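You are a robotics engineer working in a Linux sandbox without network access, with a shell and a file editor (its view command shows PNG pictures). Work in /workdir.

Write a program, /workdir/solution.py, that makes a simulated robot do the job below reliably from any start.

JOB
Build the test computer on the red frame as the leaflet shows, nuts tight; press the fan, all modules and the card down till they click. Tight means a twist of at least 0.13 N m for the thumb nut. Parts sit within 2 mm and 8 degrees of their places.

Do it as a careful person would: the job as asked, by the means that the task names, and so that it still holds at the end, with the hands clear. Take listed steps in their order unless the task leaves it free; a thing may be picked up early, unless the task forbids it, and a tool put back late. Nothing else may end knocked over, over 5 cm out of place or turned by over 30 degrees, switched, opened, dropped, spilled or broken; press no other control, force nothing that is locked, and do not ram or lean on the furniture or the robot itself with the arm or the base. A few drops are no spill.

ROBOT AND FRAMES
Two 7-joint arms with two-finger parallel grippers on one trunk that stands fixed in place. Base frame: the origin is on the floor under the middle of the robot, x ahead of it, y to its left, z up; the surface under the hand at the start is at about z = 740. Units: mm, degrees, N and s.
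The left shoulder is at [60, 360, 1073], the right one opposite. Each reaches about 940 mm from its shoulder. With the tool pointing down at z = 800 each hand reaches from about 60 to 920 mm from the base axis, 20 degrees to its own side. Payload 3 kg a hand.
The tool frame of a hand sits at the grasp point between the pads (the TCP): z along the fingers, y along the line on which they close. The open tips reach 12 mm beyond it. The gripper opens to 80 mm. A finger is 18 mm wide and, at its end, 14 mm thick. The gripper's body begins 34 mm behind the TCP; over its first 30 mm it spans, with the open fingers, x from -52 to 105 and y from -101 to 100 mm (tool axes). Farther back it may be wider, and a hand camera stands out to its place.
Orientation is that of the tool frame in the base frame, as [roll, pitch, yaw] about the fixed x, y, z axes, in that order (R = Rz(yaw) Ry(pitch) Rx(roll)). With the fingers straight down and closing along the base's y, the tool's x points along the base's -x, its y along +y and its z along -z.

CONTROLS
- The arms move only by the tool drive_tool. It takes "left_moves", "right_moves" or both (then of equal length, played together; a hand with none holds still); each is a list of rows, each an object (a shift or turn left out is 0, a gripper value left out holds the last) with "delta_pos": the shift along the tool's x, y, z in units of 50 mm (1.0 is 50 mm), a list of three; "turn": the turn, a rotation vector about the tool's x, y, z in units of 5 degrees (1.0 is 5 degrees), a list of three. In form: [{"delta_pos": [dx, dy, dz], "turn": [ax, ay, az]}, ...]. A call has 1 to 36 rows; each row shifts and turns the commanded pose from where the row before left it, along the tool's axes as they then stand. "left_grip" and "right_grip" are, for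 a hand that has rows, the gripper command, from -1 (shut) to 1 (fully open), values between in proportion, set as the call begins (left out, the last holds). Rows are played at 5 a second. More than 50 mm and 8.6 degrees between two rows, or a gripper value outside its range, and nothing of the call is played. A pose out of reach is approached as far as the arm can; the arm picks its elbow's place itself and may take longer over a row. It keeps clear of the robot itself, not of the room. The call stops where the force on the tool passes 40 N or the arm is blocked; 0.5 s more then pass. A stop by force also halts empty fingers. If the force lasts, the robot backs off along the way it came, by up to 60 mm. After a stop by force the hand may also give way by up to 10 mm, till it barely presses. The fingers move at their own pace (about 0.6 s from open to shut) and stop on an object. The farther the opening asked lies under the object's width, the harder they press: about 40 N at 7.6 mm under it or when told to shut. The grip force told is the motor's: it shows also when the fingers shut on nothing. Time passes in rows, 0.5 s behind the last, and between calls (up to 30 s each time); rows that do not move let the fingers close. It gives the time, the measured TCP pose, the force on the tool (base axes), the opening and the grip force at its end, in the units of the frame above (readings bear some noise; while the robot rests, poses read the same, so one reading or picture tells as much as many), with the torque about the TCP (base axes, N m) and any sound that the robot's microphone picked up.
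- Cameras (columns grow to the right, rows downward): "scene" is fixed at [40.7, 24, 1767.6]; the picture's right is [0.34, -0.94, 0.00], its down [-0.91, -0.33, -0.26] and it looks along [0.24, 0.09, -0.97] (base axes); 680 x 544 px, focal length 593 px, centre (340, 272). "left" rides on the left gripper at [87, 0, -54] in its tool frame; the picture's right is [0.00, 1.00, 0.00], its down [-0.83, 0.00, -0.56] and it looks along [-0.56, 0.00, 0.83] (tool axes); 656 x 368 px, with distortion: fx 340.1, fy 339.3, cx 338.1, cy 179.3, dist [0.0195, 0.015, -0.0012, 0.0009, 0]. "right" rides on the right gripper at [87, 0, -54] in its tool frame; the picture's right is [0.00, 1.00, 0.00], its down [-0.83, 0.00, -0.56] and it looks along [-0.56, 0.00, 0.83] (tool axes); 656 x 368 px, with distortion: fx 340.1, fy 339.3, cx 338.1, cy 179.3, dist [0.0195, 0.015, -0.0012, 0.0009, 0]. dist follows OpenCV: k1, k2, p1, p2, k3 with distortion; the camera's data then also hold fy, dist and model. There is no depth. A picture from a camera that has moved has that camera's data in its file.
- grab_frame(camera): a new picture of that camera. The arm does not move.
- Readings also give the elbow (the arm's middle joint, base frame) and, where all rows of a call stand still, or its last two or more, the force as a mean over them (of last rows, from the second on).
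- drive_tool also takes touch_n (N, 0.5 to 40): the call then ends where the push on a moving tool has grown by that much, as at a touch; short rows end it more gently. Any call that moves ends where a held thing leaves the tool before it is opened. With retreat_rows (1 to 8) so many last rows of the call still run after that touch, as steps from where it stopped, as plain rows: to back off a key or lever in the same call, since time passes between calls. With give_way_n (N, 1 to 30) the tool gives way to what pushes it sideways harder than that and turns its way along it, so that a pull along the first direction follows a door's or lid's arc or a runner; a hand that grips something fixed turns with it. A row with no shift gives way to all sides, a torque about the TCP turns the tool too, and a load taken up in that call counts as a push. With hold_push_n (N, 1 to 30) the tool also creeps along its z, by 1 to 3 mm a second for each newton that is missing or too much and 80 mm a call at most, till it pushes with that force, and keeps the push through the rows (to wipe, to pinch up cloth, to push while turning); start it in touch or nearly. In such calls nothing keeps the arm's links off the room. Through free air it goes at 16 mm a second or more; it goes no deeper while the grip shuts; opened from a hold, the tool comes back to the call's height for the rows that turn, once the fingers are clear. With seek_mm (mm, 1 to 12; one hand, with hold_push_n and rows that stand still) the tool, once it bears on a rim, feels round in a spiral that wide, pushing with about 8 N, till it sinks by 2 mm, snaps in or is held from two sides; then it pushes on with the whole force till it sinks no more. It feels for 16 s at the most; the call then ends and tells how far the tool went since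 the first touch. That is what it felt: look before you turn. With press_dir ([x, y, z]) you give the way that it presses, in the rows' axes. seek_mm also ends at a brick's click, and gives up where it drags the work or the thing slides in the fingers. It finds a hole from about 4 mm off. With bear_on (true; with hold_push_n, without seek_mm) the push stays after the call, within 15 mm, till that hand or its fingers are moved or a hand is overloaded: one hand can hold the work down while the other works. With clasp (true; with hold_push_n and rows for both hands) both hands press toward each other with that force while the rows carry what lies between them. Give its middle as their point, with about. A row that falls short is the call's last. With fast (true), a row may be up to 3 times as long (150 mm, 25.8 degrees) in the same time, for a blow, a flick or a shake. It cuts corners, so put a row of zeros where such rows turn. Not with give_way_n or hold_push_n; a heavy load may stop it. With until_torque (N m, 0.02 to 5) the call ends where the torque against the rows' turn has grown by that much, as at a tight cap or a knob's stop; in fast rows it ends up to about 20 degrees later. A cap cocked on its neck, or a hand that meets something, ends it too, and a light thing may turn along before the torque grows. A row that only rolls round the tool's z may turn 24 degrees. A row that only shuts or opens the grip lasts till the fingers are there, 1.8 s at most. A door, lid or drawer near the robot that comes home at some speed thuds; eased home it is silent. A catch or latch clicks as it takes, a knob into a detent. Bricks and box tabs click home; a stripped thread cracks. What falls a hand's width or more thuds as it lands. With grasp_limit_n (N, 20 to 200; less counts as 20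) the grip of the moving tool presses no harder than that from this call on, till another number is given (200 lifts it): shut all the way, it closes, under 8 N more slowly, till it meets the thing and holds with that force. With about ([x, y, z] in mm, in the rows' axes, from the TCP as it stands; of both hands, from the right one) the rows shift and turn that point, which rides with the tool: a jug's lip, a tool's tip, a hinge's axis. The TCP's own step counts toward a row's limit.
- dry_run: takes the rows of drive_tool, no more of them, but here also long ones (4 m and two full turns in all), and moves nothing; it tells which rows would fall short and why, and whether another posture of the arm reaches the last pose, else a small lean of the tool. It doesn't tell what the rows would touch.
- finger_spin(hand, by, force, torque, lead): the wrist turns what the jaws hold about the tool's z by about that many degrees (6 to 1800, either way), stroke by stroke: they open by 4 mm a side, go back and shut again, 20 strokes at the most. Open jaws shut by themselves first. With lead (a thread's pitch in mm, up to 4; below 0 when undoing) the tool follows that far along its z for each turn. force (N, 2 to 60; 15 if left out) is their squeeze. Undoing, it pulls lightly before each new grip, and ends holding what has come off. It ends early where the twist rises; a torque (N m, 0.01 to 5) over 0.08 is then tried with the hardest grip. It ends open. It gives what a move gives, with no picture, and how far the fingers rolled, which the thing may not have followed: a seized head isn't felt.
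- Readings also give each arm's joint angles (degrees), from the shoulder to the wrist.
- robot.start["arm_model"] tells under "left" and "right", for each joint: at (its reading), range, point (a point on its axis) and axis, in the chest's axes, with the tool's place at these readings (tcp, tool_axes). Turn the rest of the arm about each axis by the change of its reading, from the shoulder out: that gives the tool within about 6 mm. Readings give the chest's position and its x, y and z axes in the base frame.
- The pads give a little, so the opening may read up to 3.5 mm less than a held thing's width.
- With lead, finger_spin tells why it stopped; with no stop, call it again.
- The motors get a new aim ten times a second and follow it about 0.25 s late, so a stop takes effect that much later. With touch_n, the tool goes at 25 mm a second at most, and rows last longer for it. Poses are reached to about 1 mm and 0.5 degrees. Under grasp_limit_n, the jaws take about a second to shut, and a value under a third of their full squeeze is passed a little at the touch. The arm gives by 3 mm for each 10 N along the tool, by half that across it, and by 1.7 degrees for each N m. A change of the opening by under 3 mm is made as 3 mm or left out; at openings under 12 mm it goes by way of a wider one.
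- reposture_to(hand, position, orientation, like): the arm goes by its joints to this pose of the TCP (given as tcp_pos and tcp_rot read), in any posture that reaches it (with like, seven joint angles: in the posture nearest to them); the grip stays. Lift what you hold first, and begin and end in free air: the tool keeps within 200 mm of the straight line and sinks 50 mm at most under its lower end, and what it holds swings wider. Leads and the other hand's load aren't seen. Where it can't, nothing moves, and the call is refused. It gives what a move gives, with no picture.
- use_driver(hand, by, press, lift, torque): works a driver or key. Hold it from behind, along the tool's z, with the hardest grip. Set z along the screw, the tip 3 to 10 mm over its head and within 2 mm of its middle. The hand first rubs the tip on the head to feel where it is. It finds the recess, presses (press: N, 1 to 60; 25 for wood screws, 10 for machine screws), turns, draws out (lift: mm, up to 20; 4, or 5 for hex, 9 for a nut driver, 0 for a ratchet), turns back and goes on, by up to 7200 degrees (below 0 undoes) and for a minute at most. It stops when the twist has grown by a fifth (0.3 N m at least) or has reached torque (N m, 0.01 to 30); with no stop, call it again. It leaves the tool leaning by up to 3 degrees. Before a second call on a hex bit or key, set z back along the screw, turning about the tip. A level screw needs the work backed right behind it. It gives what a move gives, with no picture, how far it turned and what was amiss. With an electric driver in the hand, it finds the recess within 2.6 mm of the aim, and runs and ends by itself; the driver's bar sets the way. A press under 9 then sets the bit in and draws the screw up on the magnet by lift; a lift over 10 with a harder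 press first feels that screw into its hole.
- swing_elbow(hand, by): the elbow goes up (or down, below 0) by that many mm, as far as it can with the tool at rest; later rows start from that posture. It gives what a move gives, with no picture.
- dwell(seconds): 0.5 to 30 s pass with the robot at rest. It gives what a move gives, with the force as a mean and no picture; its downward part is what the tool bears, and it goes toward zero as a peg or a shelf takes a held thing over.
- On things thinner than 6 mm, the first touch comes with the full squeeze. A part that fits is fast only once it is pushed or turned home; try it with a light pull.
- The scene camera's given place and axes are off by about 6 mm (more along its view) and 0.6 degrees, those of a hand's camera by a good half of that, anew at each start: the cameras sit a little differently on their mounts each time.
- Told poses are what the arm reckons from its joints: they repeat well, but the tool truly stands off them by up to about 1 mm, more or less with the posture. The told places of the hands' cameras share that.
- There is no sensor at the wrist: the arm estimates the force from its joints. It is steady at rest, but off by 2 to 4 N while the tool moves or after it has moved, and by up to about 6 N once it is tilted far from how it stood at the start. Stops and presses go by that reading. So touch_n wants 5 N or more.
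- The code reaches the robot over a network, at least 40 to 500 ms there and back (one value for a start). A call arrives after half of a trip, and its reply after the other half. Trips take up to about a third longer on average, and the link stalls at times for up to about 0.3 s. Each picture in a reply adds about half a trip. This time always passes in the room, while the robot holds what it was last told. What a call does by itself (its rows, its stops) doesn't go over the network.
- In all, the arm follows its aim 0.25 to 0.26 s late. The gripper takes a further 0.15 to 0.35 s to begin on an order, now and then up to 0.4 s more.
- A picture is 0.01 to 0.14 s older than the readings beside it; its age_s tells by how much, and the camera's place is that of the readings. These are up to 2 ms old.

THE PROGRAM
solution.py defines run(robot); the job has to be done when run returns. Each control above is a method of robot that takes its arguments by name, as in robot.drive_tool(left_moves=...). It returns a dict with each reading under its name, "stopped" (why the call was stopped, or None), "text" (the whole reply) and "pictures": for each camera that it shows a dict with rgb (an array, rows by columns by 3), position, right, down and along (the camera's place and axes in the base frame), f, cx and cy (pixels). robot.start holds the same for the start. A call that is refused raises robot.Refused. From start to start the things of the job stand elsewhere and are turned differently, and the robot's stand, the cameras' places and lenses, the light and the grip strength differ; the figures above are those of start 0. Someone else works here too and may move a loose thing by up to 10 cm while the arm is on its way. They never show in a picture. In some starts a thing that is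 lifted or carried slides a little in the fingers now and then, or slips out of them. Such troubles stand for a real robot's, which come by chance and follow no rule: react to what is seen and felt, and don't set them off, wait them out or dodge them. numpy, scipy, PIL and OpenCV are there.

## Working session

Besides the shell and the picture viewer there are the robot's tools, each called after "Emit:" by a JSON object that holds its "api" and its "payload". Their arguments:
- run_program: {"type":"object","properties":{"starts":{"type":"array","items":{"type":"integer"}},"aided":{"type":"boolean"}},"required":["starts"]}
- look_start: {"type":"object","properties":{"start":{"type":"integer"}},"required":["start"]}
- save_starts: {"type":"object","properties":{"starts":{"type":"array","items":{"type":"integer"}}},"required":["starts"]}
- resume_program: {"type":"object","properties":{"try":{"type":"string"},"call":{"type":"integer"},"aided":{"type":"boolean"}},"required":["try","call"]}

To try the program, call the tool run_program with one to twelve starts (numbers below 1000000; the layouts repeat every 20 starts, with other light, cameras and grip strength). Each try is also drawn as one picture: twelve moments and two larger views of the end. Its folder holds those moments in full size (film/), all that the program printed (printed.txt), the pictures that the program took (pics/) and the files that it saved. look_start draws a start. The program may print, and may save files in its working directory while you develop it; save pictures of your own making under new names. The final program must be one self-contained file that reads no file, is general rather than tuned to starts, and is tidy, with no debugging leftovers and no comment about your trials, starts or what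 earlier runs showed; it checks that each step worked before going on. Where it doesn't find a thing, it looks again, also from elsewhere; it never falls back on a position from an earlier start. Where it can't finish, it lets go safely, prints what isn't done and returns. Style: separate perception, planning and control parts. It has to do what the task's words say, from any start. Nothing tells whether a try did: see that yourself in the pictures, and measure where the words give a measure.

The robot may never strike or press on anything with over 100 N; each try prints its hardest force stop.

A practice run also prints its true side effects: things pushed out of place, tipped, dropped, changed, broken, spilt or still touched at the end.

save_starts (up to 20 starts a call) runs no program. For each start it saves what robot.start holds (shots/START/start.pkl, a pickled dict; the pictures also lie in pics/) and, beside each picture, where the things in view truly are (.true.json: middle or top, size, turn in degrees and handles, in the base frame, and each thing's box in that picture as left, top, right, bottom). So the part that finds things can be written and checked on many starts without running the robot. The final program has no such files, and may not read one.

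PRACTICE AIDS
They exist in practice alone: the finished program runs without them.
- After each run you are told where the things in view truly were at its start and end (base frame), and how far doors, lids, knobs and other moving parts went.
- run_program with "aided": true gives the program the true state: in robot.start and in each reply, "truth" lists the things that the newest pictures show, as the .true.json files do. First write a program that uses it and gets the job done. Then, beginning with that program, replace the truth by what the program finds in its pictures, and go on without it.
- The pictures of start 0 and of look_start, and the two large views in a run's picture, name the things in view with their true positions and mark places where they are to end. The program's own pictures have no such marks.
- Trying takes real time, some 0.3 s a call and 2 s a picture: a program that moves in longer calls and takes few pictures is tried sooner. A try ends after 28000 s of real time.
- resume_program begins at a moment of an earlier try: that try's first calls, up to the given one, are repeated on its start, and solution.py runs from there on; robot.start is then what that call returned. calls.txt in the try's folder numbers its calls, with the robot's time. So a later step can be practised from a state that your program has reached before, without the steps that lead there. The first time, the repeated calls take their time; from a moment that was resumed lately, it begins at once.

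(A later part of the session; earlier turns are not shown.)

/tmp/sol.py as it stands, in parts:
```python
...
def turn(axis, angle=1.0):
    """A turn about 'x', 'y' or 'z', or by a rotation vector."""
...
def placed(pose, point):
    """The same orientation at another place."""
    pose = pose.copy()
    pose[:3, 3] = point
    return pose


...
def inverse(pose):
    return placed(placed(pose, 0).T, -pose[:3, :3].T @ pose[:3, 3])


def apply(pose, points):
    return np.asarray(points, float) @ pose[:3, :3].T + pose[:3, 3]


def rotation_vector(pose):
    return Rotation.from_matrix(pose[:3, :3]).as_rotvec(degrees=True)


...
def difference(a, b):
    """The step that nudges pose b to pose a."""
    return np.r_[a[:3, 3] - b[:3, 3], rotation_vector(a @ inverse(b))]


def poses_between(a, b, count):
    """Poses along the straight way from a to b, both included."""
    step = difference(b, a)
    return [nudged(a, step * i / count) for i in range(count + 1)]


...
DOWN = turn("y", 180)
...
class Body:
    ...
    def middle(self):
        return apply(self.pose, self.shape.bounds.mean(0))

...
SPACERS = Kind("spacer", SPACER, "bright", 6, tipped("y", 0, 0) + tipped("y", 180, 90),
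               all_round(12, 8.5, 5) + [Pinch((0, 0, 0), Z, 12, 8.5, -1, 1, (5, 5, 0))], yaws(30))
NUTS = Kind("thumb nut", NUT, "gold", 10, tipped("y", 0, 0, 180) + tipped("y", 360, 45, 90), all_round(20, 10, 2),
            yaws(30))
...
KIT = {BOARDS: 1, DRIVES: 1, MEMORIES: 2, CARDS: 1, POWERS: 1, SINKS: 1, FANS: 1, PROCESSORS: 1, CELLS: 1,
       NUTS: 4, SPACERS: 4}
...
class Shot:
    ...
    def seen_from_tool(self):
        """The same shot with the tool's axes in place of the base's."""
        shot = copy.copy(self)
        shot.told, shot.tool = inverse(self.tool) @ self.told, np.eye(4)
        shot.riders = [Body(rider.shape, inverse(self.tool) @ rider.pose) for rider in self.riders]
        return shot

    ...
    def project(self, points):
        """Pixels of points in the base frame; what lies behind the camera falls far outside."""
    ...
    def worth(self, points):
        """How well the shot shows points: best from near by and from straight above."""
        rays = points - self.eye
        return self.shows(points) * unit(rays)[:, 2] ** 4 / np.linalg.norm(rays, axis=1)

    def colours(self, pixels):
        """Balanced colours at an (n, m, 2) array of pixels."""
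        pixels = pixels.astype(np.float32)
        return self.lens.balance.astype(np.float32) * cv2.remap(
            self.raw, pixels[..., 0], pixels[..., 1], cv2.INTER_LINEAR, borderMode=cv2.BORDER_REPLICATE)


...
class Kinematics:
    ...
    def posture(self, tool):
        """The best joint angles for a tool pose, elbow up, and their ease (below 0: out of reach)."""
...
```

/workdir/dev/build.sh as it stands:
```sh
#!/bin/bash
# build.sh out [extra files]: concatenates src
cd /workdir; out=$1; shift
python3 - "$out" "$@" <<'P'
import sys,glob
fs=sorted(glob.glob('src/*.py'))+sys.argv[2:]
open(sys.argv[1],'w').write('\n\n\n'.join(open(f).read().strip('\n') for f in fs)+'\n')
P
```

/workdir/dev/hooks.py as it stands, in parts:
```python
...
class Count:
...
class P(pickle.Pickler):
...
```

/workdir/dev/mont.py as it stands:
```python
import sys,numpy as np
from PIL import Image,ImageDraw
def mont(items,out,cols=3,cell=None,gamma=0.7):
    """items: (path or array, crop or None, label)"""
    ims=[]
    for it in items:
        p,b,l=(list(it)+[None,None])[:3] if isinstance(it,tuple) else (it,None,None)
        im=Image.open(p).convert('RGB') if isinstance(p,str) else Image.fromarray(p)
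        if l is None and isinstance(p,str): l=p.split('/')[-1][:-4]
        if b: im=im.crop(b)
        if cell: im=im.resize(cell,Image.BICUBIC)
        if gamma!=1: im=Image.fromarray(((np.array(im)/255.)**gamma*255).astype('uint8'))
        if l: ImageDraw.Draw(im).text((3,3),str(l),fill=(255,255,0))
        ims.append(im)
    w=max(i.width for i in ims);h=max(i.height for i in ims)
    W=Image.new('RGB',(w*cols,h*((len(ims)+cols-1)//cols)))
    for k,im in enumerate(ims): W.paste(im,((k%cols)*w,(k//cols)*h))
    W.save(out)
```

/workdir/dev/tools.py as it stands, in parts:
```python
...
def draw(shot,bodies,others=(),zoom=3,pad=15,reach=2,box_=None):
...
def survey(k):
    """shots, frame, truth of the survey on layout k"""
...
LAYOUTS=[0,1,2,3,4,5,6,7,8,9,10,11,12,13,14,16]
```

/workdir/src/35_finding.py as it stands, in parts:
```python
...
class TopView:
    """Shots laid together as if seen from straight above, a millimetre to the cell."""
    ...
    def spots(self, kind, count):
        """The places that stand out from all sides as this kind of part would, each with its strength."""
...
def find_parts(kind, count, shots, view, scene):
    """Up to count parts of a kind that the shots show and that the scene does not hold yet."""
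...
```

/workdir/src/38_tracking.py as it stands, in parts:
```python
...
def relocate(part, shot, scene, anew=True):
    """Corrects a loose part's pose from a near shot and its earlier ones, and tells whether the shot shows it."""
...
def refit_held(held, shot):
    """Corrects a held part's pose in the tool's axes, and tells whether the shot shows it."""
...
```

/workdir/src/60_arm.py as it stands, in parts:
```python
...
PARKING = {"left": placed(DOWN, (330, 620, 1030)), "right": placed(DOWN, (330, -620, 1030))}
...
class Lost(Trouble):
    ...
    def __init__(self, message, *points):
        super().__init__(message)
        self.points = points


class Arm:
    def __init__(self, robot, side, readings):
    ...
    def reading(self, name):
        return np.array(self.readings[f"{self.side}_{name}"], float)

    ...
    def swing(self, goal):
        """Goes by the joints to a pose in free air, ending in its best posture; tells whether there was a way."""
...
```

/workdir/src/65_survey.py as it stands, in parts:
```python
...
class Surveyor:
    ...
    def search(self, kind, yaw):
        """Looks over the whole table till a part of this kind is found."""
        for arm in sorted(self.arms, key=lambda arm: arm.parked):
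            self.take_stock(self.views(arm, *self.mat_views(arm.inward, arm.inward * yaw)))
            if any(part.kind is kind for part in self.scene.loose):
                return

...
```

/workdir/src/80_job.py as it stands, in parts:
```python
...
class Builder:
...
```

```bash
cd /workdir
cat dev/tools.py | head -60; cat dev/t_find.py
```

```text
import sys,os,subprocess,glob,pickle,json,time
sys.path.insert(0,'/workdir/dev')
subprocess.run(['/workdir/dev/build.sh','/tmp/sol.py']);sys.path.insert(0,'/tmp')
from sol import *
import sol
from geo import load_pic
from mont import mont
np.set_printoptions(precision=2,suppress=True,linewidth=170)
def draw(shot,bodies,others=(),zoom=3,pad=15,reach=2,box_=None):
    T=[Trace(shot,b,list(others)+list(bodies)+shot.riders) for b in bodies]
    px=np.concatenate([shot.project(apply(t.body.pose,t.local)) for t in T]) if T else np.zeros((0,2))
    if box_ is None:
        if len(px): lo=np.maximum(px.min(0)-pad,0).astype(int);hi=np.minimum(px.max(0)+pad,shot.size).astype(int)
        else: lo,hi=np.zeros(2,int),shot.size
    else: lo,hi=np.array(box_[:2]),np.array(box_[2:])
    if isinstance(zoom,tuple): zoom=min(zoom[0]/(hi-lo)[0],zoom[1]/(hi-lo)[1])
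    im=(np.clip(shot.raw*shot.lens.balance,0,1)**0.75*255).astype('uint8')[lo[1]:hi[1],lo[0]:hi[0]]
    im=cv2.resize(im,None,fx=zoom,fy=zoom,interpolation=cv2.INTER_CUBIC)
    for t in T:
        if not len(t.local): continue
        t.search(reach);e=t.errors()[0];p=(shot.project(apply(t.body.pose,t.local))-lo+0.5)*zoom-0.5
        for q,ee,w,wo in zip(p,e,t.weight,t.worth):
            good=abs(ee)<1 and w>0.3*wo
            cv2.circle(im,(int(round(q[0])),int(round(q[1]))),1,(0,255,0) if good else (255,0,255),-1 if wo>0.5 else 1)
    return im
def ba_shots(pk,keys=None):
    C=pickle.load(open(pk,'rb'));out={};L=Lens()
    for k,c in C.items():
        out[k]=Shot(dict(rgb=c.rgb,position=c.p,down=c.R[1],along=c.R[2],f=c.K[0,0],fy=c.K[1,1],cx=c.K[0,2],cy=c.K[1,2],dist=c.dist),L)
        out[k].riders=[Body(Shape(box((-200,200),(23.5,60),(90,91),'hole',False)),out[k].pose)]
    return out
def refine(body,shots,others=(),rounds=3,reach=3,names=None,sig=1.0):
    """fits every face of every solid; prints the results"""
    S=body.shape;n=len(S.low);lo0,hi0=S.low.copy(),S.high.copy()
    for it in range(rounds):
        T=[Trace(s,body,list(others)+s.riders) for s in shots];[t.search(reach if it<rounds-1 else 2) for t in T]
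        A=[];E=[];W=[]
        for t in T:
            if not len(t.local): continue
            e,g,P=t.errors();g=g@body.pose[:3,:3];i=t.source[:,0].astype(int);f=t.source[:,1:4]
            J=np.zeros((len(e),n,2,3));r=np.arange(len(e));J[r,i,0]=g*(1-f);J[r,i,1]=g*f
            A.append(J.reshape(len(e),-1));E.append(e);W.append(t.weight)
        A,E,W=np.concatenate(A),np.concatenate(E),np.concatenate(W)
        cur=np.stack([S.low-lo0,S.high-hi0],1).ravel();x=np.zeros(n*6)
        for sc in (3,2,1,0.8):
            w=W/(1+((E-A@x)/sc)**2)**2/0.64;H=(A.T*w)@A+np.eye(n*6)/sig**2
            x=np.linalg.solve(H,(A.T*w)@E-cur/sig**2)
        x=x.reshape(n,2,3);S.low=S.low+x[:,0];S.high=S.high+x[:,1]
    sd=np.sqrt(np.diag(np.linalg.inv(H))).reshape(n,2,3)
    for i in range(n):
        if S.traced[i]:
            print(' ',i,MATERIAL_NAMES[S.material[i]],'  '.join('(%s)'%','.join('%.1f%s'%(v[i,a],'?' if sd[i,k,a]>0.25 else '') for k,v in enumerate((S.low,S.high))) for a in range(3)))
    res=S.low,S.high;S.low,S.high=lo0,hi0
    return res
MOUNT=frame_from([-0.8262,0,-0.5635],[-0.5635,0,0.8262],[86.5,0,-53.7])
def shot_of(f,lens,gap=80):
    s=Shot(load_pic(f),lens);s.tool=s.told@inverse(MOUNT);s.riders=[Body(fingers(gap),s.tool)];s.name=f.split('/')[-1][:-4];return s
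def balance(lens,shots,frame):
    pts=apply(frame.pose,[(u,v,-10) for u in np.arange(-150,200,10.) for v in (-125,-115,-105)])
    cs=[]
from tools import *
NAMES={'nylon spacer':SPACERS,'thumb nut':NUTS,'blue main board':BOARDS,'processor':PROCESSORS,'alloy heat sink':SINKS,'test drive':DRIVES,'clock cell':CELLS,'cooler fan':FANS,'green memory module':MEMORIES,'power module':POWERS,'network card':CARDS}
def one(k,S,F,T):
    t0=time.time();sc=Scene();sc.lay_out(F);V=TopView(S,sc);out=[]
    for kind,n in KIT.items():
        P=find_parts(kind,n,S,V,sc);sc.loose+=P[:n];tr=[t for t in T if NAMES.get(t['name']) is kind];r=[]
        for i,p in enumerate(P[:n+1]):
            d=[np.linalg.norm(np.array(t['centre'])[:2]-p.middle[:2]) for t in tr]
            s='%d'%(p.score*100)
            if i>=n: s='('+s+')'
            elif d:
                t=tr[np.argmin(d)];tilt=angle_between(p.pose[:3,2],UP)
                if kind is SPACERS: tilt=min(tilt,180-tilt);t=dict(t,tilt=min(t['tilt'],180-t['tilt']))
                if min(d)>4: s+='!%d'%min(d)
                elif abs(tilt-t['tilt'])>6: s+='/t%d:%d'%(tilt,t['tilt'])
            r.append(s)
        out.append(kind.name[-4:]+' '+' '.join(r)+' MISS'*max(0,n-len(P)))
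    im=(np.clip(V.colours,0,1)**0.8*255).astype('uint8');im=np.ascontiguousarray(im)
    for p in sc.loose:
        q=apply(inverse(sc.mat.pose),p.cloud)[:,:2]+(480,300);cv2.polylines(im,[cv2.convexHull(q.astype(np.int32))],True,(255,0,255))
    cv2.imwrite(f'/tmp/top{k}.png',im[...,::-1])
    return f'{k} {time.time()-t0:.0f}s '+' | '.join(out)
def job(k): return one(k,*survey(k))
if __name__=='__main__':
    from multiprocessing import Pool
    cv2.setNumThreads(1)
    for r in Pool(2).imap(job,[int(a) for a in sys.argv[1:]] or LAYOUTS): print(r,flush=True)
```

```bash
cd /workdir && cat >> dev/tools.py <<'E'

import gzip
OBJ={k:v for k,v in vars(sol).items() if isinstance(v,(Kind,Shape))}
def load(path):
    if not path.startswith('/'): path=sorted(glob.glob('/workdir/runs/'+path+'*'))[0]
    u=pickle.Unpickler.__new__(type('U',(pickle.Unpickler,),{'persistent_load':lambda s,k:OBJ[k]}));u.__init__(gzip.open(path));memo={}
    def fix(o):
        if id(o) in memo: return memo[id(o)][0]
        if isinstance(o,dict) and '_cls' in o:
            n=object.__new__(getattr(sol,o['_cls']));memo[id(o)]=n,o;n.__dict__.update({k:fix(v) for k,v in o.items() if k!='_cls'})
            if isinstance(n,Shot): n.raw=n.raw.astype(np.float32)/255
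            return n
        return type(o)(map(fix,o)) if isinstance(o,(list,tuple)) else o
    return fix(u.load())
def save(ims,cols,path='/tmp/m1.png'): mont([(im,None,str(t)) for im,t in ims],path,cols=cols,gamma=1)
E
cat > /tmp/a.py <<'E'
from tools import *
ims=[]
for r in ('021_start39','021_start26'):
    shots,sc,held=load(r+'/stock0020');V=TopView(shots,sc)
    for kind,n in KIT.items():
        if kind is SPACERS:
            cue=V.cue(kind.cue);sp=list(V.spots(kind,25))
            print([(int(p[0]),int(p[1]),round(float(s),2)) for p,s in sp])
        sc.loose+=find_parts(kind,n,shots,V,sc)
    print([(p.kind.name[-4:],p.middle.round(),round(p.score,2)) for p in sc.loose if p.kind in (SPACERS,NUTS)])
    im=np.ascontiguousarray((np.clip(V.colours,0,1)**0.8*255).astype('uint8'))
    for p,s in sp:
        q=apply(inverse(sc.mat.pose),p)[:2]+(480,300);cv2.circle(im,tuple(q.astype(int)),10,(255,0,255))
    ims.append((im[::-1],r))
save(ims,1)
E
dev/py /tmp/a.py
```

```text
[(374, -410, 1.0), (409, -223, 0.7), (336, -48, 0.61), (733, 207, 0.58), (275, -21, 0.51), (733, 93, 0.5), (724, 69, 0.5), (394, 310, 0.48), (582, -389, 0.48), (686, 226, 0.3), (731, 140, 0.28), (658, 72, 0.25), (731, 187, 0.24), (621, -129, 0.24), (211, -89, 0.22), (462, 290, 0.21), (724, 185, 0.21), (518, 289, 0.21), (663, 85, 0.19), (666, 93, 0.19), (390, -541, 0.16), (682, 206, 0.16), (317, -426, 0.13), (209, -275, 0.12), (424, 276, 0.11)]
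[(' nut', array([270.,  52., 747.]), np.float64(0.66)), (' nut', array([320.,  82., 755.]), np.float64(0.64)), (' nut', array([352., -13., 755.]), np.float64(0.52)), (' nut', array([316., -10., 755.]), np.float64(0.47)), ('acer', array([ 409., -225.,  754.]), np.float64(0.66)), ('acer', array([395., 311., 745.]), np.float64(0.63)), ('acer', array([272., -21., 745.]), np.float64(0.49)), ('acer', array([726., 214., 745.]), np.float64(0.47))]
[(400, -113, 1.0), (420, 151, 0.87), (448, 382, 0.85), (321, 217, 0.8), (749, 192, 0.73), (722, 118, 0.46), (638, -349, 0.43), (569, 340, 0.43), (512, 340, 0.42), (735, 266, 0.37), (748, 165, 0.37), (703, 214, 0.3), (489, -339, 0.28), (538, 338, 0.23), (506, -298, 0.23), (633, 122, 0.23), (714, 178, 0.19), (707, 259, 0.16), (705, 189, 0.16), (727, 216, 0.16), (480, 328, 0.15), (487, 255, 0.14), (626, 330, 0.14), (655, 129, 0.14), (753, 98, 0.14)]
[(' nut', array([ 352., -135.,  755.]), np.float64(0.81)), (' nut', array([ 322., -294.,  750.]), np.float64(0.77)), (' nut', array([381., 168., 755.]), np.float64(0.68)), (' nut', array([323., -48., 747.]), np.float64(0.59)), ('acer', array([ 401., -112.,  754.]), np.float64(0.74)), ('acer', array([449., 384., 746.]), np.float64(0.71)), ('acer', array([321., 217., 746.]), np.float64(0.6)), ('acer', array([422., 153., 754.]), np.float64(0.59))]
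```

View /tmp/m1.png

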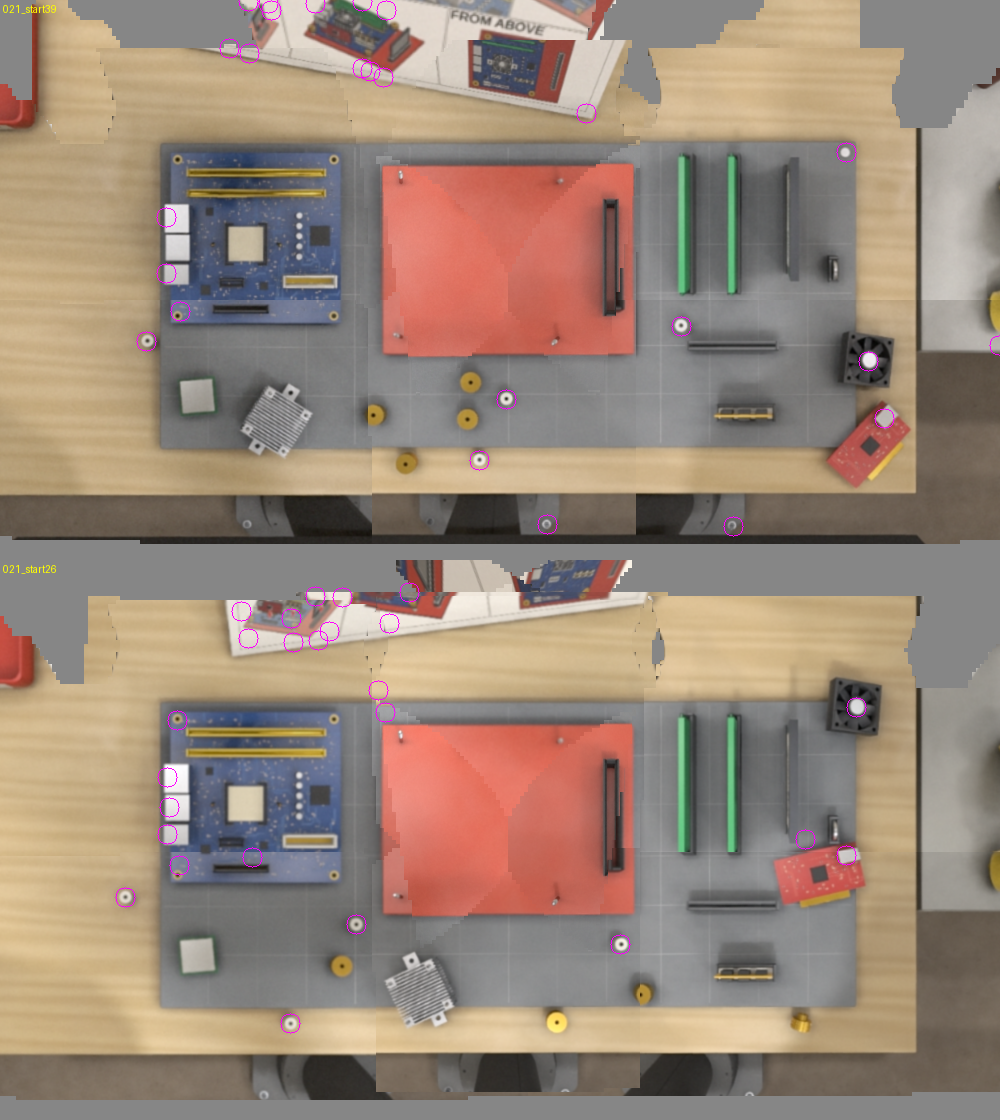

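```bash
cd /workdir && sed -n 60,85p dev/tools.py | head -30; cat > /tmp/a.py <<'E'
from tools import *
ims=[]
def top(shots,frame):
    x,y=np.meshgrid(np.arange(-520,560.0,2.5),np.arange(-290,380.0,2.5));P=apply(frame.pose,np.stack([x,y,np.full_like(x,-18)],-1))
    w=np.array([s.worth(P.reshape(-1,3)) for s in shots]);b=np.where(w.max(0)>0,w.argmax(0),-1).reshape(x.shape);C=np.zeros(P.shape,np.float32)
    for i,s in enumerate(shots): C[b==i]=s.colours(s.project(P))[b==i]
    im=np.ascontiguousarray((np.clip(C,0,1)**0.8*255).astype('uint8'))
    im[int((140+290)/2.5),::3]=(255,0,255)
    return im[::-1]
for k in LAYOUTS:
    S,F,T=survey(k);ims.append((top(S,F),k))
save(ims,4)
E
dev/py /tmp/a.py
```

```text
    cs=[]
    for s in shots:
        px=s.project(pts);px=px[s.inside(px,5)&(px[:,1]<260)]
        if len(px): cs.append(s.colours(px[None])[0])
    lens.balance=lens.balance*0.45/np.median(np.concatenate(cs),0)
def mount_of(start,side):
    s=pickle.load(open(f'/workdir/shots/{start}/start.pkl','rb'))
    T=shift(*s[side+'_tcp_pos']);T[:3,:3]=Rotation.from_euler('xyz',s[side+'_tcp_rot'],degrees=True).as_matrix()
    return inverse(T)@Shot(s['pictures'][side],Lens()).told
def run_shots(run,side,start,gap=80,first=1):
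    L=Lens();M=mount_of(start,side);S=[shot_of(f,L) for f in sorted(glob.glob(f'/workdir/runs/{run}/pics/*_{side}.png'))[first:]]
    for s in S: s.tool=s.told@inverse(M);s.riders=[Body(fingers(gap),s.tool)]
    return L,S
def last(n=1): return sorted(glob.glob('/workdir/runs/*'))[-n]
def survey(k):
    """shots, frame, truth of the survey on layout k"""
    P,out,TR=pickle.load(open(glob.glob(f'/workdir/runs/01[45]_start{k}/survey.pkl')[0],'rb'));L={}
    for side,(o,b,_) in out.items(): L[side]=Lens();L[side].offset,L[side].balance=o,b
    S=[]
    for side,p,m in P:
        s=Shot(p,L[side]);s.tool=s.told@inverse(m);s.riders=[Body(fingers(80),s.tool)];s.side=side;S.append(s)
    T={}
    for t in TR: T[t['name'],tuple(np.round(np.array(t['centre'][:2])/3))]=t
    return S,Body(FRAME,out['left'][2]),list(T.values())
def bright(s): return (np.clip(s.raw*s.lens.balance,0,1)**0.8*255).astype('uint8')
LAYOUTS=[0,1,2,3,4,5,6,7,8,9,10,11,12,13,14,16]
```

View /tmp/m1.png

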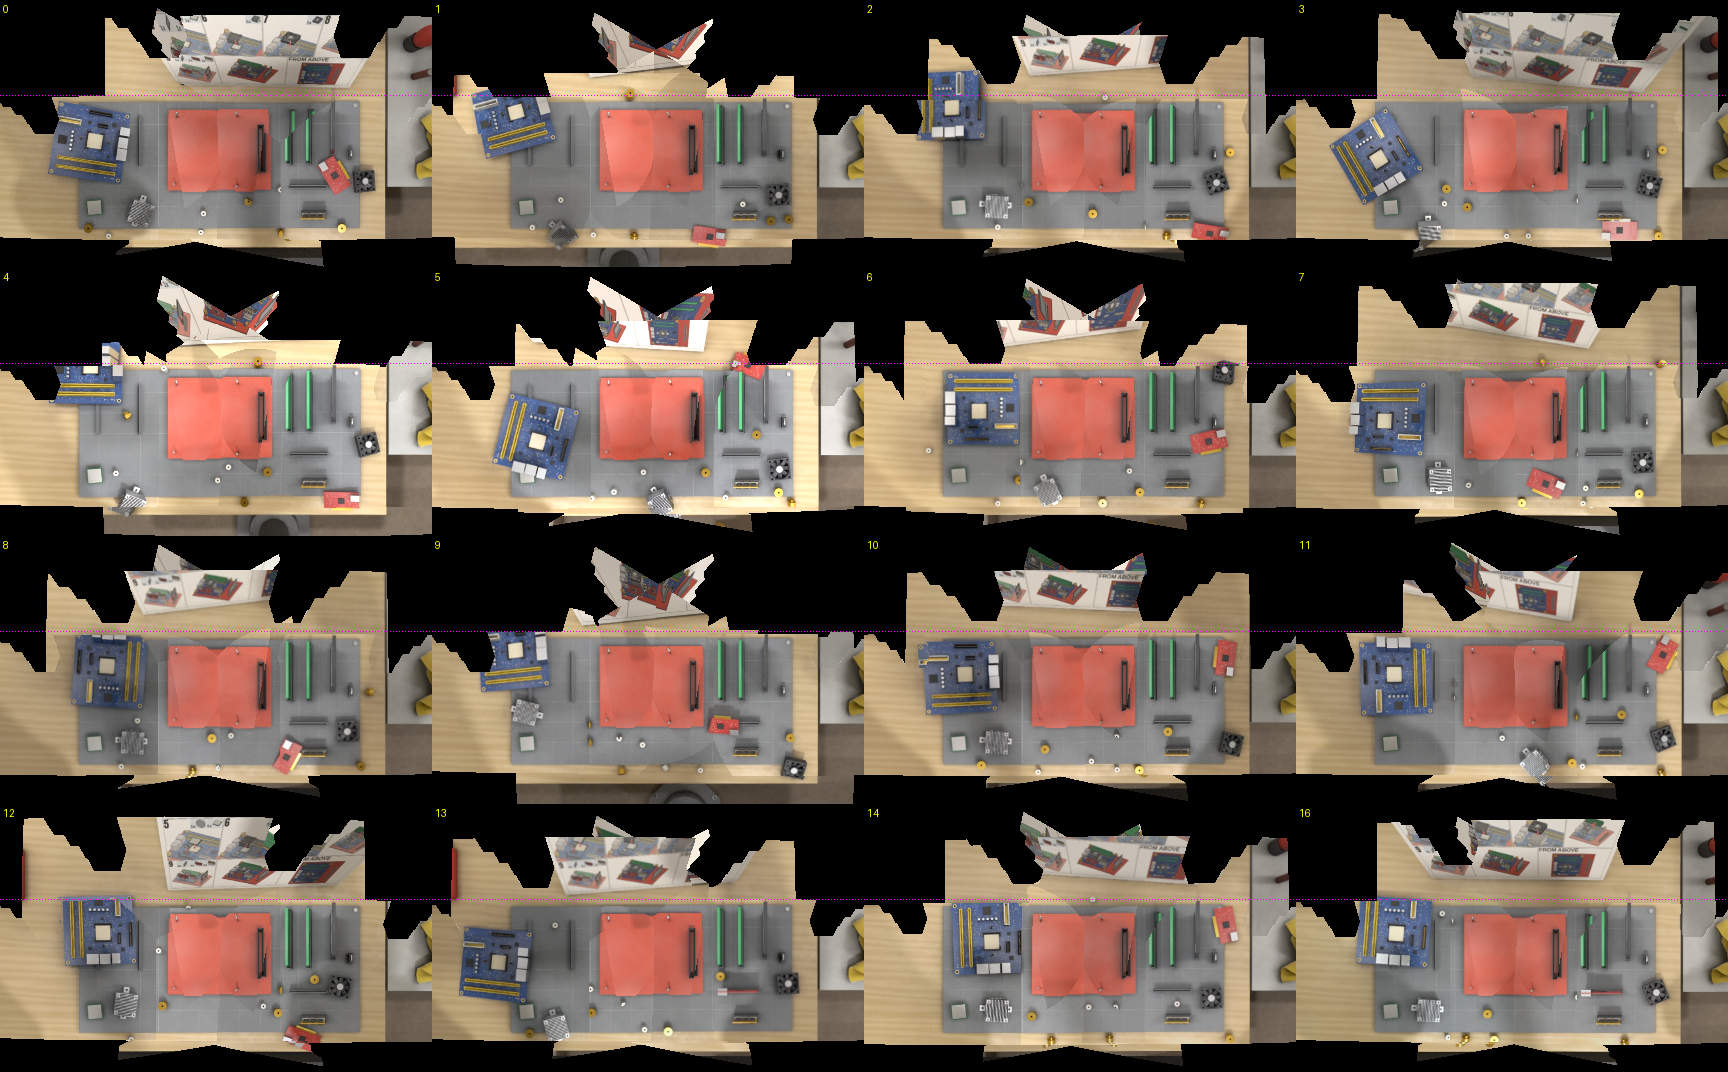

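```bash
cd /workdir; cat > /tmp/a.py <<'E'
from tools import *
ims=[]
for c in (575,587,589,603):
    part,shot,sc,anew=load('021_start37/reloc%04d'%c)
    ims.append((draw(shot,[part,sc.holders],sc.bodies,zoom=(620,400),box_=(200,120,480,368)),c))
for c in (547,558,566):
    if c==547: part,shot,sc,anew=load('021_start37/reloc%04d'%c);relocate(part,shot,sc,anew);ims.append((draw(shot,[part],sc.bodies,zoom=(620,400)),c))
    if c==558: held,shot=load('021_start37/held%04d'%c);refit_held(held,shot);ims.append((draw(shot.seen_from_tool(),[held],zoom=(620,400)),c))
    if c==566: part,shot,sc=load('021_start37/seat%04d'%c);ims.append((draw(shot,[part],sc.bodies,zoom=(620,400)),c))
save(ims,4)
E
dev/py /tmp/a.py
```

```text
(no output)
```

View /tmp/m1.png

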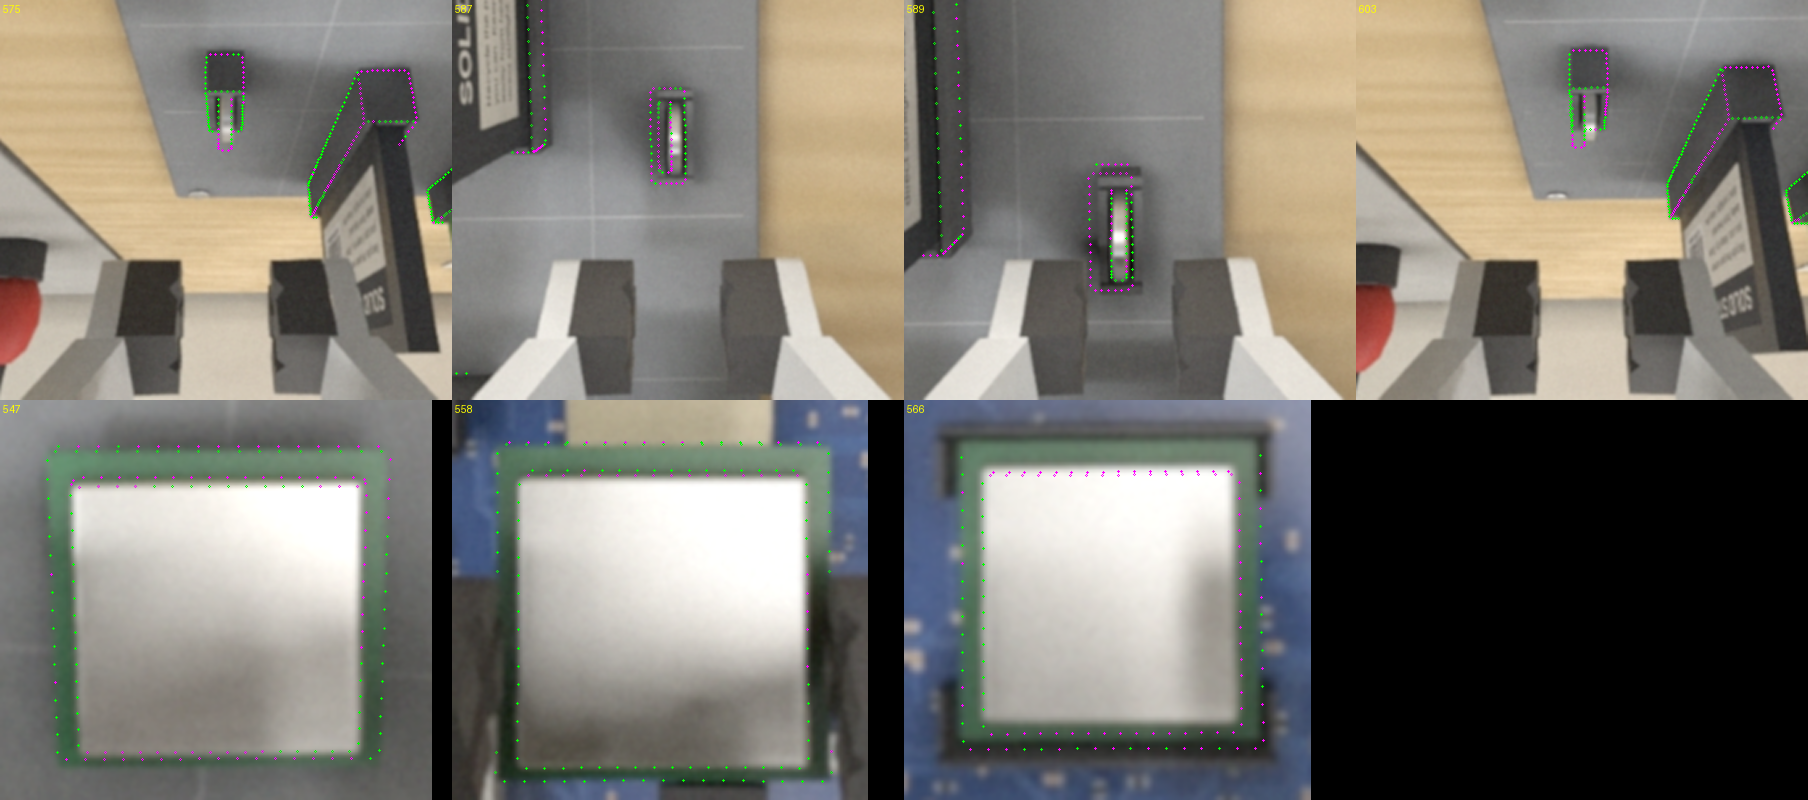

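```bash
cd /workdir && cat > /tmp/x1.py <<'E'
def run(robot):
    G['R']=dict(robot.start);b=Builder(Count(robot,dict(robot.start)));R,L=b.arms
    def why(goal):
        step=difference(goal,R.pose);n=12;P=poses_between(R.pose,goal,n);rows=[{"delta_pos":((inverse(a)@c)[:3,3]/50).tolist(),"turn":(rotation_vector(inverse(a)@c)/5).tolist()} for a,c in zip(P,P[1:])]
        return robot.dry_run(right_moves=rows)['text'][:260].replace('\n',' ')
    for park in (placed(DOWN,(330,620,1030)),placed(turn('z',50)@DOWN,(170,800,1060))):
        print('park',park[:3,3],L.swing(park),L.reading('elbow'))
        for p,yaw in (((291,360,910),90),((291,360,910),0),((291,360,910),180),((230,420,900),90),((291,360,770),90)):
            st=placed(turn('z',yaw)@DOWN,(380,100,p[2]+40));R.swing(st)
            g=placed(turn('z',yaw)@DOWN,p);q=R.kinematics.posture(g)
            print(p,yaw,q[0] if q[0] is None else q[0].round(),why(g))
            if p[2]>850 and q[0] is not None: print('   swing',R.swing(g))
E
dev/mk EXTRA=/tmp/x1.py
```

```text
(no output)
```

Emit:
{"api": "run_program", "payload": {"starts": [37], "aided": true}}

```text
start 37: the program ran to its end; ended at 36 s after 30 calls; force stops 0; side effects: none; picture: runs/022_start37/film.png
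truly, at the start (base frame, mm): nylon spacer middle [355.0, 412.0, 746.0], turned 43.0 degrees; nylon spacer middle [336.0, 230.0, 754.0], turned 112.0 degrees; nylon spacer middle [327.0, -215.0, 754.0], turned 41.0 degrees; nylon spacer middle [542.0, 11.0, 754.0], turned 146.0 degrees; blue main board middle [449.0, 302.0, 770.0], turned -90.0 degrees; processor middle [291.0, 360.0, 757.0], turned -85.0 degrees; alloy heat sink middle [264.0, 260.0, 763.0], turned -81.0 degrees; test drive middle [466.0, -232.0, 783.0], turned -90.0 degrees; clock cell middle [416.0, -275.0, 758.0], turned 0.0 degrees; thumb nut middle [223.0, -9.0, 747.0], turned -118.0 degrees; thumb nut middle [320.0, -126.0, 755.0], turned -23.0 degrees; thumb nut middle [560.0, -156.0, 747.0], turned 178.0 degrees; thumb nut middle [263.0, 84.0, 755.0], turned -151.0 degrees; cooler fan middle [275.0, -316.0, 753.0], turned 144.0 degrees; green memory module middle [461.0, -130.0, 764.0], turned 0.0 degrees; green memory module middle [461.0, -176.0, 764.0], turned 0.0 degrees
truly, at the end (base frame, mm): nylon spacer middle [355.0, 412.0, 746.0], turned 43.0 degrees; nylon spacer middle [336.0, 230.0, 754.0], turned 112.0 degrees; nylon spacer middle [327.0, -215.0, 754.0], turned 41.0 degrees; nylon spacer middle [542.0, 11.0, 754.0], turned 146.0 degrees; blue main board middle [449.0, 302.0, 770.0], turned -90.0 degrees; processor middle [291.0, 360.0, 757.0], turned -85.0 degrees; alloy heat sink middle [264.0, 260.0, 763.0], turned -81.0 degrees; thumb nut middle [223.0, -9.0, 747.0], turned -118.0 degrees; thumb nut middle [320.0, -126.0, 755.0], turned -23.0 degrees; thumb nut middle [560.0, -156.0, 747.0], turned 178.0 degrees; thumb nut middle [263.0, 84.0, 755.0], turned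 -151.0 degrees; cooler fan middle [275.0, -316.0, 753.0], turned 144.0 degrees; green memory module middle [461.0, -130.0, 764.0], turned 0.0 degrees; power module middle [273.0, -188.0, 768.0], turned -90.0 degrees; network card middle [204.0, -207.0, 746.0], turned 59.0 degrees; grey antistatic board middle [391.0, 50.0, 752.0], turned -90.0 degrees
 fall short: row 12 (row 12: the arm would meet the other arm; short by 12.0 mm and 0.0 degrees; no clear posture reaches the last pose from here; it does with the tool turned by [11.0, 11.0, 0.0] degrees about the base axes)
   swing False
(291, 360, 910) 0 [71. 48.  2. 70. -2. 62. 73.] right hand would fall short: row 12 (row 12: the arm would meet the other arm; short by 12.0 mm and 0.0 degrees; no clear posture reaches the last pose from here; it does with the tool turned by [11.0, 11.0, 0.0] degrees about the base axes)
   swing False
(291, 360, 910) 180 [  71.   48.    2.   70.   -2.   62. -107.] right hand would fall short: row 12 (row 12: the arm would meet the other arm; short by 12.0 mm and 0.0 degrees; no clear posture reaches the last pose from here; it does with the tool turned by [15.0, 0.0, 0.0] degrees about the base axes)
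   swing False
(230, 420, 900) 90 [ 79.  63.  -2.  44.   2.  73. -13.] right hand would fall short: row 9, 10, 11, 12 (row 9: the arm would meet the other arm; short by 20.0 mm and 0.0 degrees; no clear posture reaches the last pose from here)
   swing False
(291, 360, 770) 90 [ 71.  61.   2.  67.  -2.  51. -17.] every row is in reach
park [ 170.  800. 1060.] True [  52.1  359.3 1399.1]
(291, 360, 910) 90 [ 71.  48.   2.  70.  -2.  62. -17.] right hand would fall short: row 12 (row 12: the arm would meet the other arm; short by 23.0 mm and 0.0 degrees; no clear posture reaches the last pose from here; it does with the tool turned by [15.0, 0.0, 0.0] degrees about the base axes)
   swing False
(291, 360, 910) 0 [71. 48.  2. 70. -2. 62. 73.] right hand would fall short: row 12 (row 12: the arm would meet the other arm; short by 23.0 mm and 0.0 degrees; no clear posture reaches the last pose from here; it does with the tool turned by [21.0, 21.0, 0.0] degrees about the base axes)
   swing False
(291, 360, 910) 180 [  71.   48.    2.   70.   -2.   62. -107.] right hand would fall short: row 12 (row 12: the arm would meet the other arm; short by 23.0 mm and 0.0 degrees; no clear posture reaches the last pose from here; it does with the tool turned by [15.0, 0.0, 0.0] degrees about the base axes)
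   swing False
(230, 420, 900) 90 [ 79.  63.  -2.  44.   2.  73. -13.] right hand would fall short: row 9, 10, 11, 12 (row 9: the arm would meet the other arm; short by 20.0 mm and 0.0 degrees; no clear posture reaches the last pose from here)
   swing False
(291, 360, 770) 90 [ 71.  61.   2.  67.  -2.  51. -17.] every row is in reach
```

```bash
cd /workdir && ls runs/022_start37/film/ | head -20; head -c 900 runs/022_start37/printed.txt; python3 - <<'E'
import pickle,numpy as np
s=pickle.load(open('/workdir/shots/0/start.pkl','rb'))
m=s['arm_model']['left'];print(np.round(m['point']),m['tcp'],m['range'])
print(s['text'][-600:] if 'text' in s else s.keys())
E
```

```text
00_0s.png
01_8s.png
02_8s.png
03_13s.png
04_18s.png
05_18s.png
06_25s.png
07_25s.png
08_31s.png
09_36s.png
10_36s.png
11_36s.png
park [ 330.  620. 1030.] True [   1.8  311.1 1391.1]
(291, 360, 910) 90 [ 71.  48.   2.  70.  -2.  62. -17.] right hand would fall short: row 12 (row 12: the arm would meet the other arm; short by 12.0 mm and 0.0 degrees; no clear posture reaches the last pose from here; it does with the tool turned by [11.0, 11.0, 0.0] degrees about the base axes)
   swing False
(291, 360, 910) 0 [71. 48.  2. 70. -2. 62. 73.] right hand would fall short: row 12 (row 12: the arm would meet the other arm; short by 12.0 mm and 0.0 degrees; no clear posture reaches the last pose from here; it does with the tool turned by [11.0, 11.0, 0.0] degrees about the base axes)
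   swing False
(291, 360, 910) 180 [  71.   48.    2.   70.   -2.   62. -107.] right hand would fall short: row 12 (row 12: the arm would meet the other arm; short by 12.0 mm and 0.0 degrees; no clear posture reaches the last pose from here; it[[ 60. 360.   0.]
 [ 60. 360.   0.]
 [-85. 359. 281.]
 [-12. 353. 318.]
 [330. 342. 127.]
 [330. 342. 127.]
 [418. 339.  20.]] [418.3, 339.3, -80.3] [[-164.0, 164.0], [-99.0, 99.0], [-164.0, 164.0], [6.0, 174.0], [-164.0, 164.0], [-33.0, 179.0], [-209.0, 119.0]]
0, 180.0]
left_force: [0.0, 0.0, 0.0]
left_ft_torque: [0.0, 0.0, 0.0]
left_finger_gap: 80.0
left_finger_force: 0.1
left_joint angles: [-0.6, -27.4, 4.1, 158.7, 2.5, 48.6, 1.4]
left_elbow: [-11.9, 353.0, 1391.0]
right_tcp_pos: [541.1, -131.5, 1011.9]
right_tcp_rot: [-180.0, 0.0, -180.0]
right_force: [0.0, 0.0, 0.0]
right_ft_torque: [0.0, 0.0, 0.0]
right_finger_gap: 80.0
right_finger_force: 0.0
right_joint angles: [21.1, 1.3, 4.4, 126.2, -0.2, 52.5, 25.5]
right_elbow: [141.1, -322.1, 1387.0]
chest position: [0.0, 0.0, 1073.2]
chest axes: [[1.0, -0.0002, 0.0], [0.0002, 1.0, 0.0], [0.0, 0.0, 1.0]]
```

View /workdir/runs/022_start37/film.png

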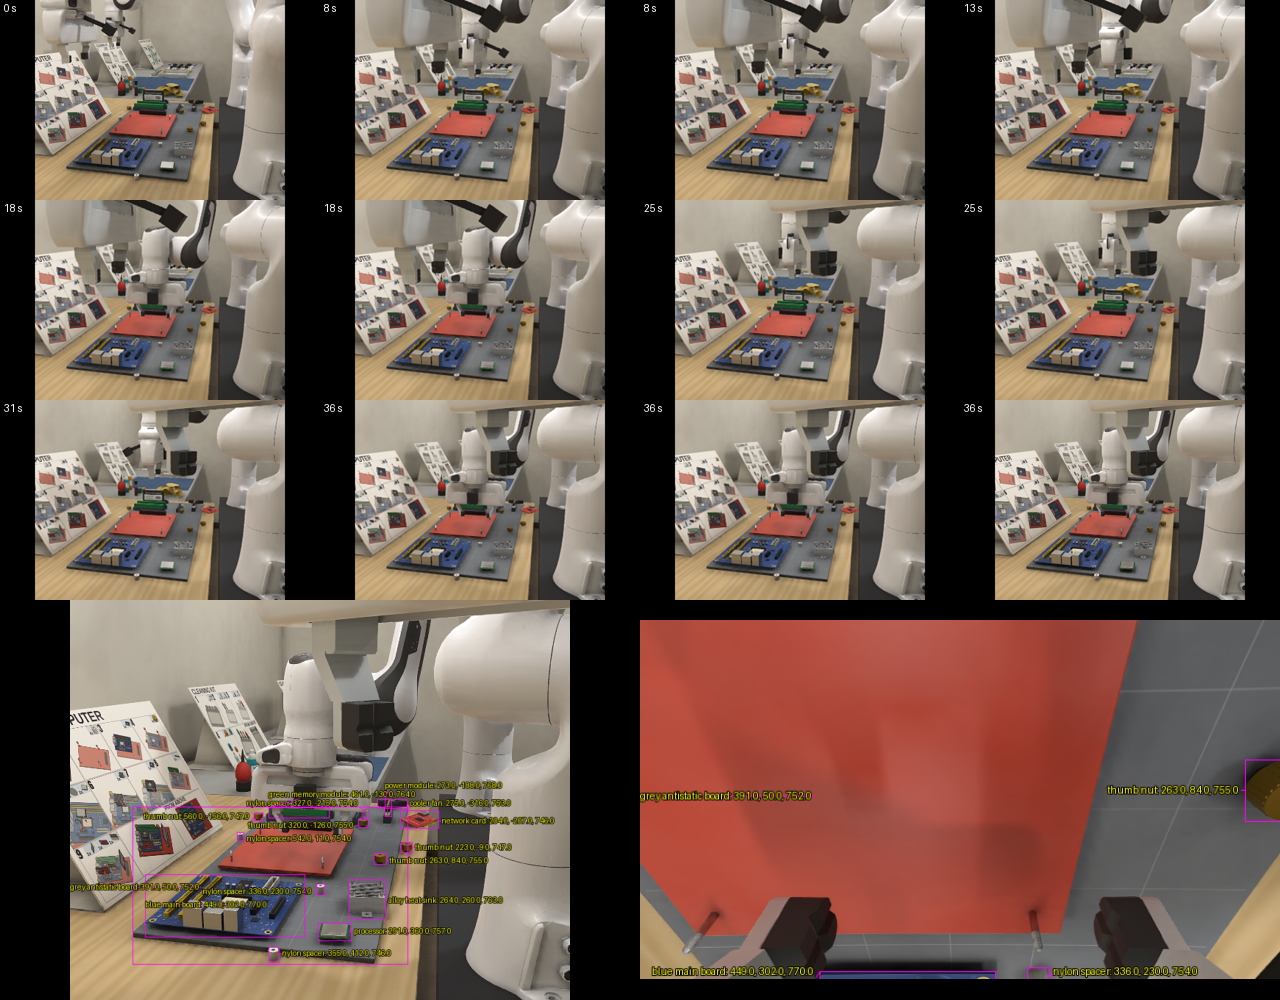

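```bash
cd /workdir && cat > /tmp/x1.py <<'E'
def run(robot):
    import re
    G['R']=dict(robot.start);b=Builder(Count(robot,dict(robot.start)));R,L=b.arms
    def probe(A,start,goal):
        P=poses_between(A.pose,start,6)+poses_between(start,goal,30)[1:];rows=[{"delta_pos":((inverse(a)@c)[:3,3]/50).tolist(),"turn":(rotation_vector(inverse(a)@c)/5).tolist()} for a,c in zip(P,P[1:])]
        t=robot.dry_run(**{A.side+'_moves':rows})['text'];m=re.search(r'\(row (\d+): ([^;]*); short by ([\d.]+)',t)
        if not m: return 'free'
        i=int(m[1]);return '%s %s short %s'%(P[i][:3,3].round(),m[2][-22:],m[3])
    L.swing(PARKING['left']);R.swing(placed(DOWN,(380,100,950)))
    for z in (760,820,900):
      for yaw,pitch in ((0,0),(90,0),(0,25),(90,25)):
        T=turn('y',pitch)@turn('z',yaw)@DOWN
        for y in (300,):
            print('R->Lbase',z,yaw,pitch,probe(R,placed(T,(340,y,z)),placed(T,(130,y,z))))
    for z in (760,900):
      for yaw in (0,90,180):
        T=turn('z',yaw)@DOWN;print('R->mast',z,yaw,probe(R,placed(T,(340,0,z)),placed(T,(100,0,z))))
    R.swing(PARKING['right']);L.swing(placed(DOWN,(400,360,950)))
    for z in (760,900):
      for yaw,pitch in ((0,30),(90,30),(-170,30),(0,15)):
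        T=turn('y',pitch)@turn('z',yaw)@DOWN;print('L->own',z,yaw,pitch,probe(L,placed(T,(340,360,z)),placed(T,(130,360,z))))
E
dev/mk EXTRA=/tmp/x1.py
```

```text
(no output)
```

Emit:
{"api": "run_program", "payload": {"starts": [37], "aided": true}}

```text
start 37: the program ran to its end; ended at 15 s after 30 calls; force stops 0; side effects: none; picture: runs/023_start37/film.png
truly, at the start (base frame, mm): nylon spacer middle [355.0, 412.0, 746.0], turned 43.0 degrees; nylon spacer middle [336.0, 230.0, 754.0], turned 112.0 degrees; nylon spacer middle [327.0, -215.0, 754.0], turned 41.0 degrees; nylon spacer middle [542.0, 11.0, 754.0], turned 146.0 degrees; blue main board middle [449.0, 302.0, 770.0], turned -90.0 degrees; processor middle [291.0, 360.0, 757.0], turned -85.0 degrees; alloy heat sink middle [264.0, 260.0, 763.0], turned -81.0 degrees; test drive middle [466.0, -232.0, 783.0], turned -90.0 degrees; clock cell middle [416.0, -275.0, 758.0], turned 0.0 degrees; thumb nut middle [223.0, -9.0, 747.0], turned -118.0 degrees; thumb nut middle [320.0, -126.0, 755.0], turned -23.0 degrees; thumb nut middle [560.0, -156.0, 747.0], turned 178.0 degrees; thumb nut middle [263.0, 84.0, 755.0], turned -151.0 degrees; cooler fan middle [275.0, -316.0, 753.0], turned 144.0 degrees; green memory module middle [461.0, -130.0, 764.0], turned 0.0 degrees; green memory module middle [461.0, -176.0, 764.0], turned 0.0 degrees
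truly, at the end (base frame, mm): nylon spacer middle [355.0, 412.0, 746.0], turned 43.0 degrees; nylon spacer middle [336.0, 230.0, 754.0], turned 112.0 degrees; nylon spacer middle [327.0, -215.0, 754.0], turned 41.0 degrees; nylon spacer middle [542.0, 11.0, 754.0], turned 146.0 degrees; blue main board middle [449.0, 302.0, 770.0], turned -90.0 degrees; processor middle [291.0, 360.0, 757.0], turned -85.0 degrees; alloy heat sink middle [264.0, 260.0, 763.0], turned -81.0 degrees; test drive middle [466.0, -232.0, 783.0], turned -90.0 degrees; clock cell middle [416.0, -275.0, 758.0], turned 0.0 degrees; thumb nut middle [223.0, -9.0, 747.0], turned -118.0 degrees; thumb nut middle [320.0, -126.0, 755.0], turned -23.0 degrees; thumb nut middle [560.0, -156.0, 747.0], turned 178.0 degrees; thumb nut middle [263.0, 84.0, 755.0], turned -151.0 degrees; cooler fan middle [275.0, -316.0, 753.0], turned 144.0 degrees; green memory module middle [461.0, -130.0, 764.0], turned 0.0 degrees; green memory module middle [461.0, -176.0, 764.0], turned 0.0 degrees
R->Lbase 760 0 0 [249. 300. 760.]  meet the robot's body short 7.0
R->Lbase 760 90 0 [249. 300. 760.]  meet the robot's body short 4.0
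R->Lbase 760 0 25 [207. 300. 760.]  meet the robot's body short 3.0
R->Lbase 760 90 25 [214. 300. 760.]  meet the robot's body short 6.0
R->Lbase 820 0 0 [221. 300. 820.]  meet the robot's body short 5.0
R->Lbase 820 90 0 [228. 300. 820.]  meet the robot's body short 6.0
R->Lbase 820 0 25 [172. 300. 820.] uld meet the other arm short 5.0
R->Lbase 820 90 25 [200. 300. 820.]  meet the robot's body short 5.0
R->Lbase 900 0 0 [228. 300. 900.] uld meet the other arm short 7.0
R->Lbase 900 90 0 [228. 300. 900.] uld meet the other arm short 7.0
R->Lbase 900 0 25 [144. 300. 900.] uld meet the other arm short 6.0
R->Lbase 900 90 25 [207. 300. 900.] uld meet the other arm short 7.0
R->mast 760 0 free
R->mast 760 90 free
R->mast 760 180 free
R->mast 900 0 free
R->mast 900 90 free
R->mast 900 180 free
L->own 760 0 30 [207. 360. 760.]  meet the robot's body short 4.0
L->own 760 90 30 [221. 360. 760.] (1 is at the shoulder) short 5.0
L->own 760 -170 30 [193. 360. 760.] (1 is at the shoulder) short 4.0
L->own 760 0 15 [235. 360. 760.]  meet the robot's body short 4.0
L->own 900 0 30 [193. 360. 900.]  meet the robot's body short 5.0
L->own 900 90 30 [193. 360. 900.]  meet the robot's body short 3.0
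L->own 900 -170 30 [200. 360. 900.]  meet the robot's body short 10.0
L->own 900 0 15 [249. 360. 900.] (1 is at the shoulder) short 6.0
```

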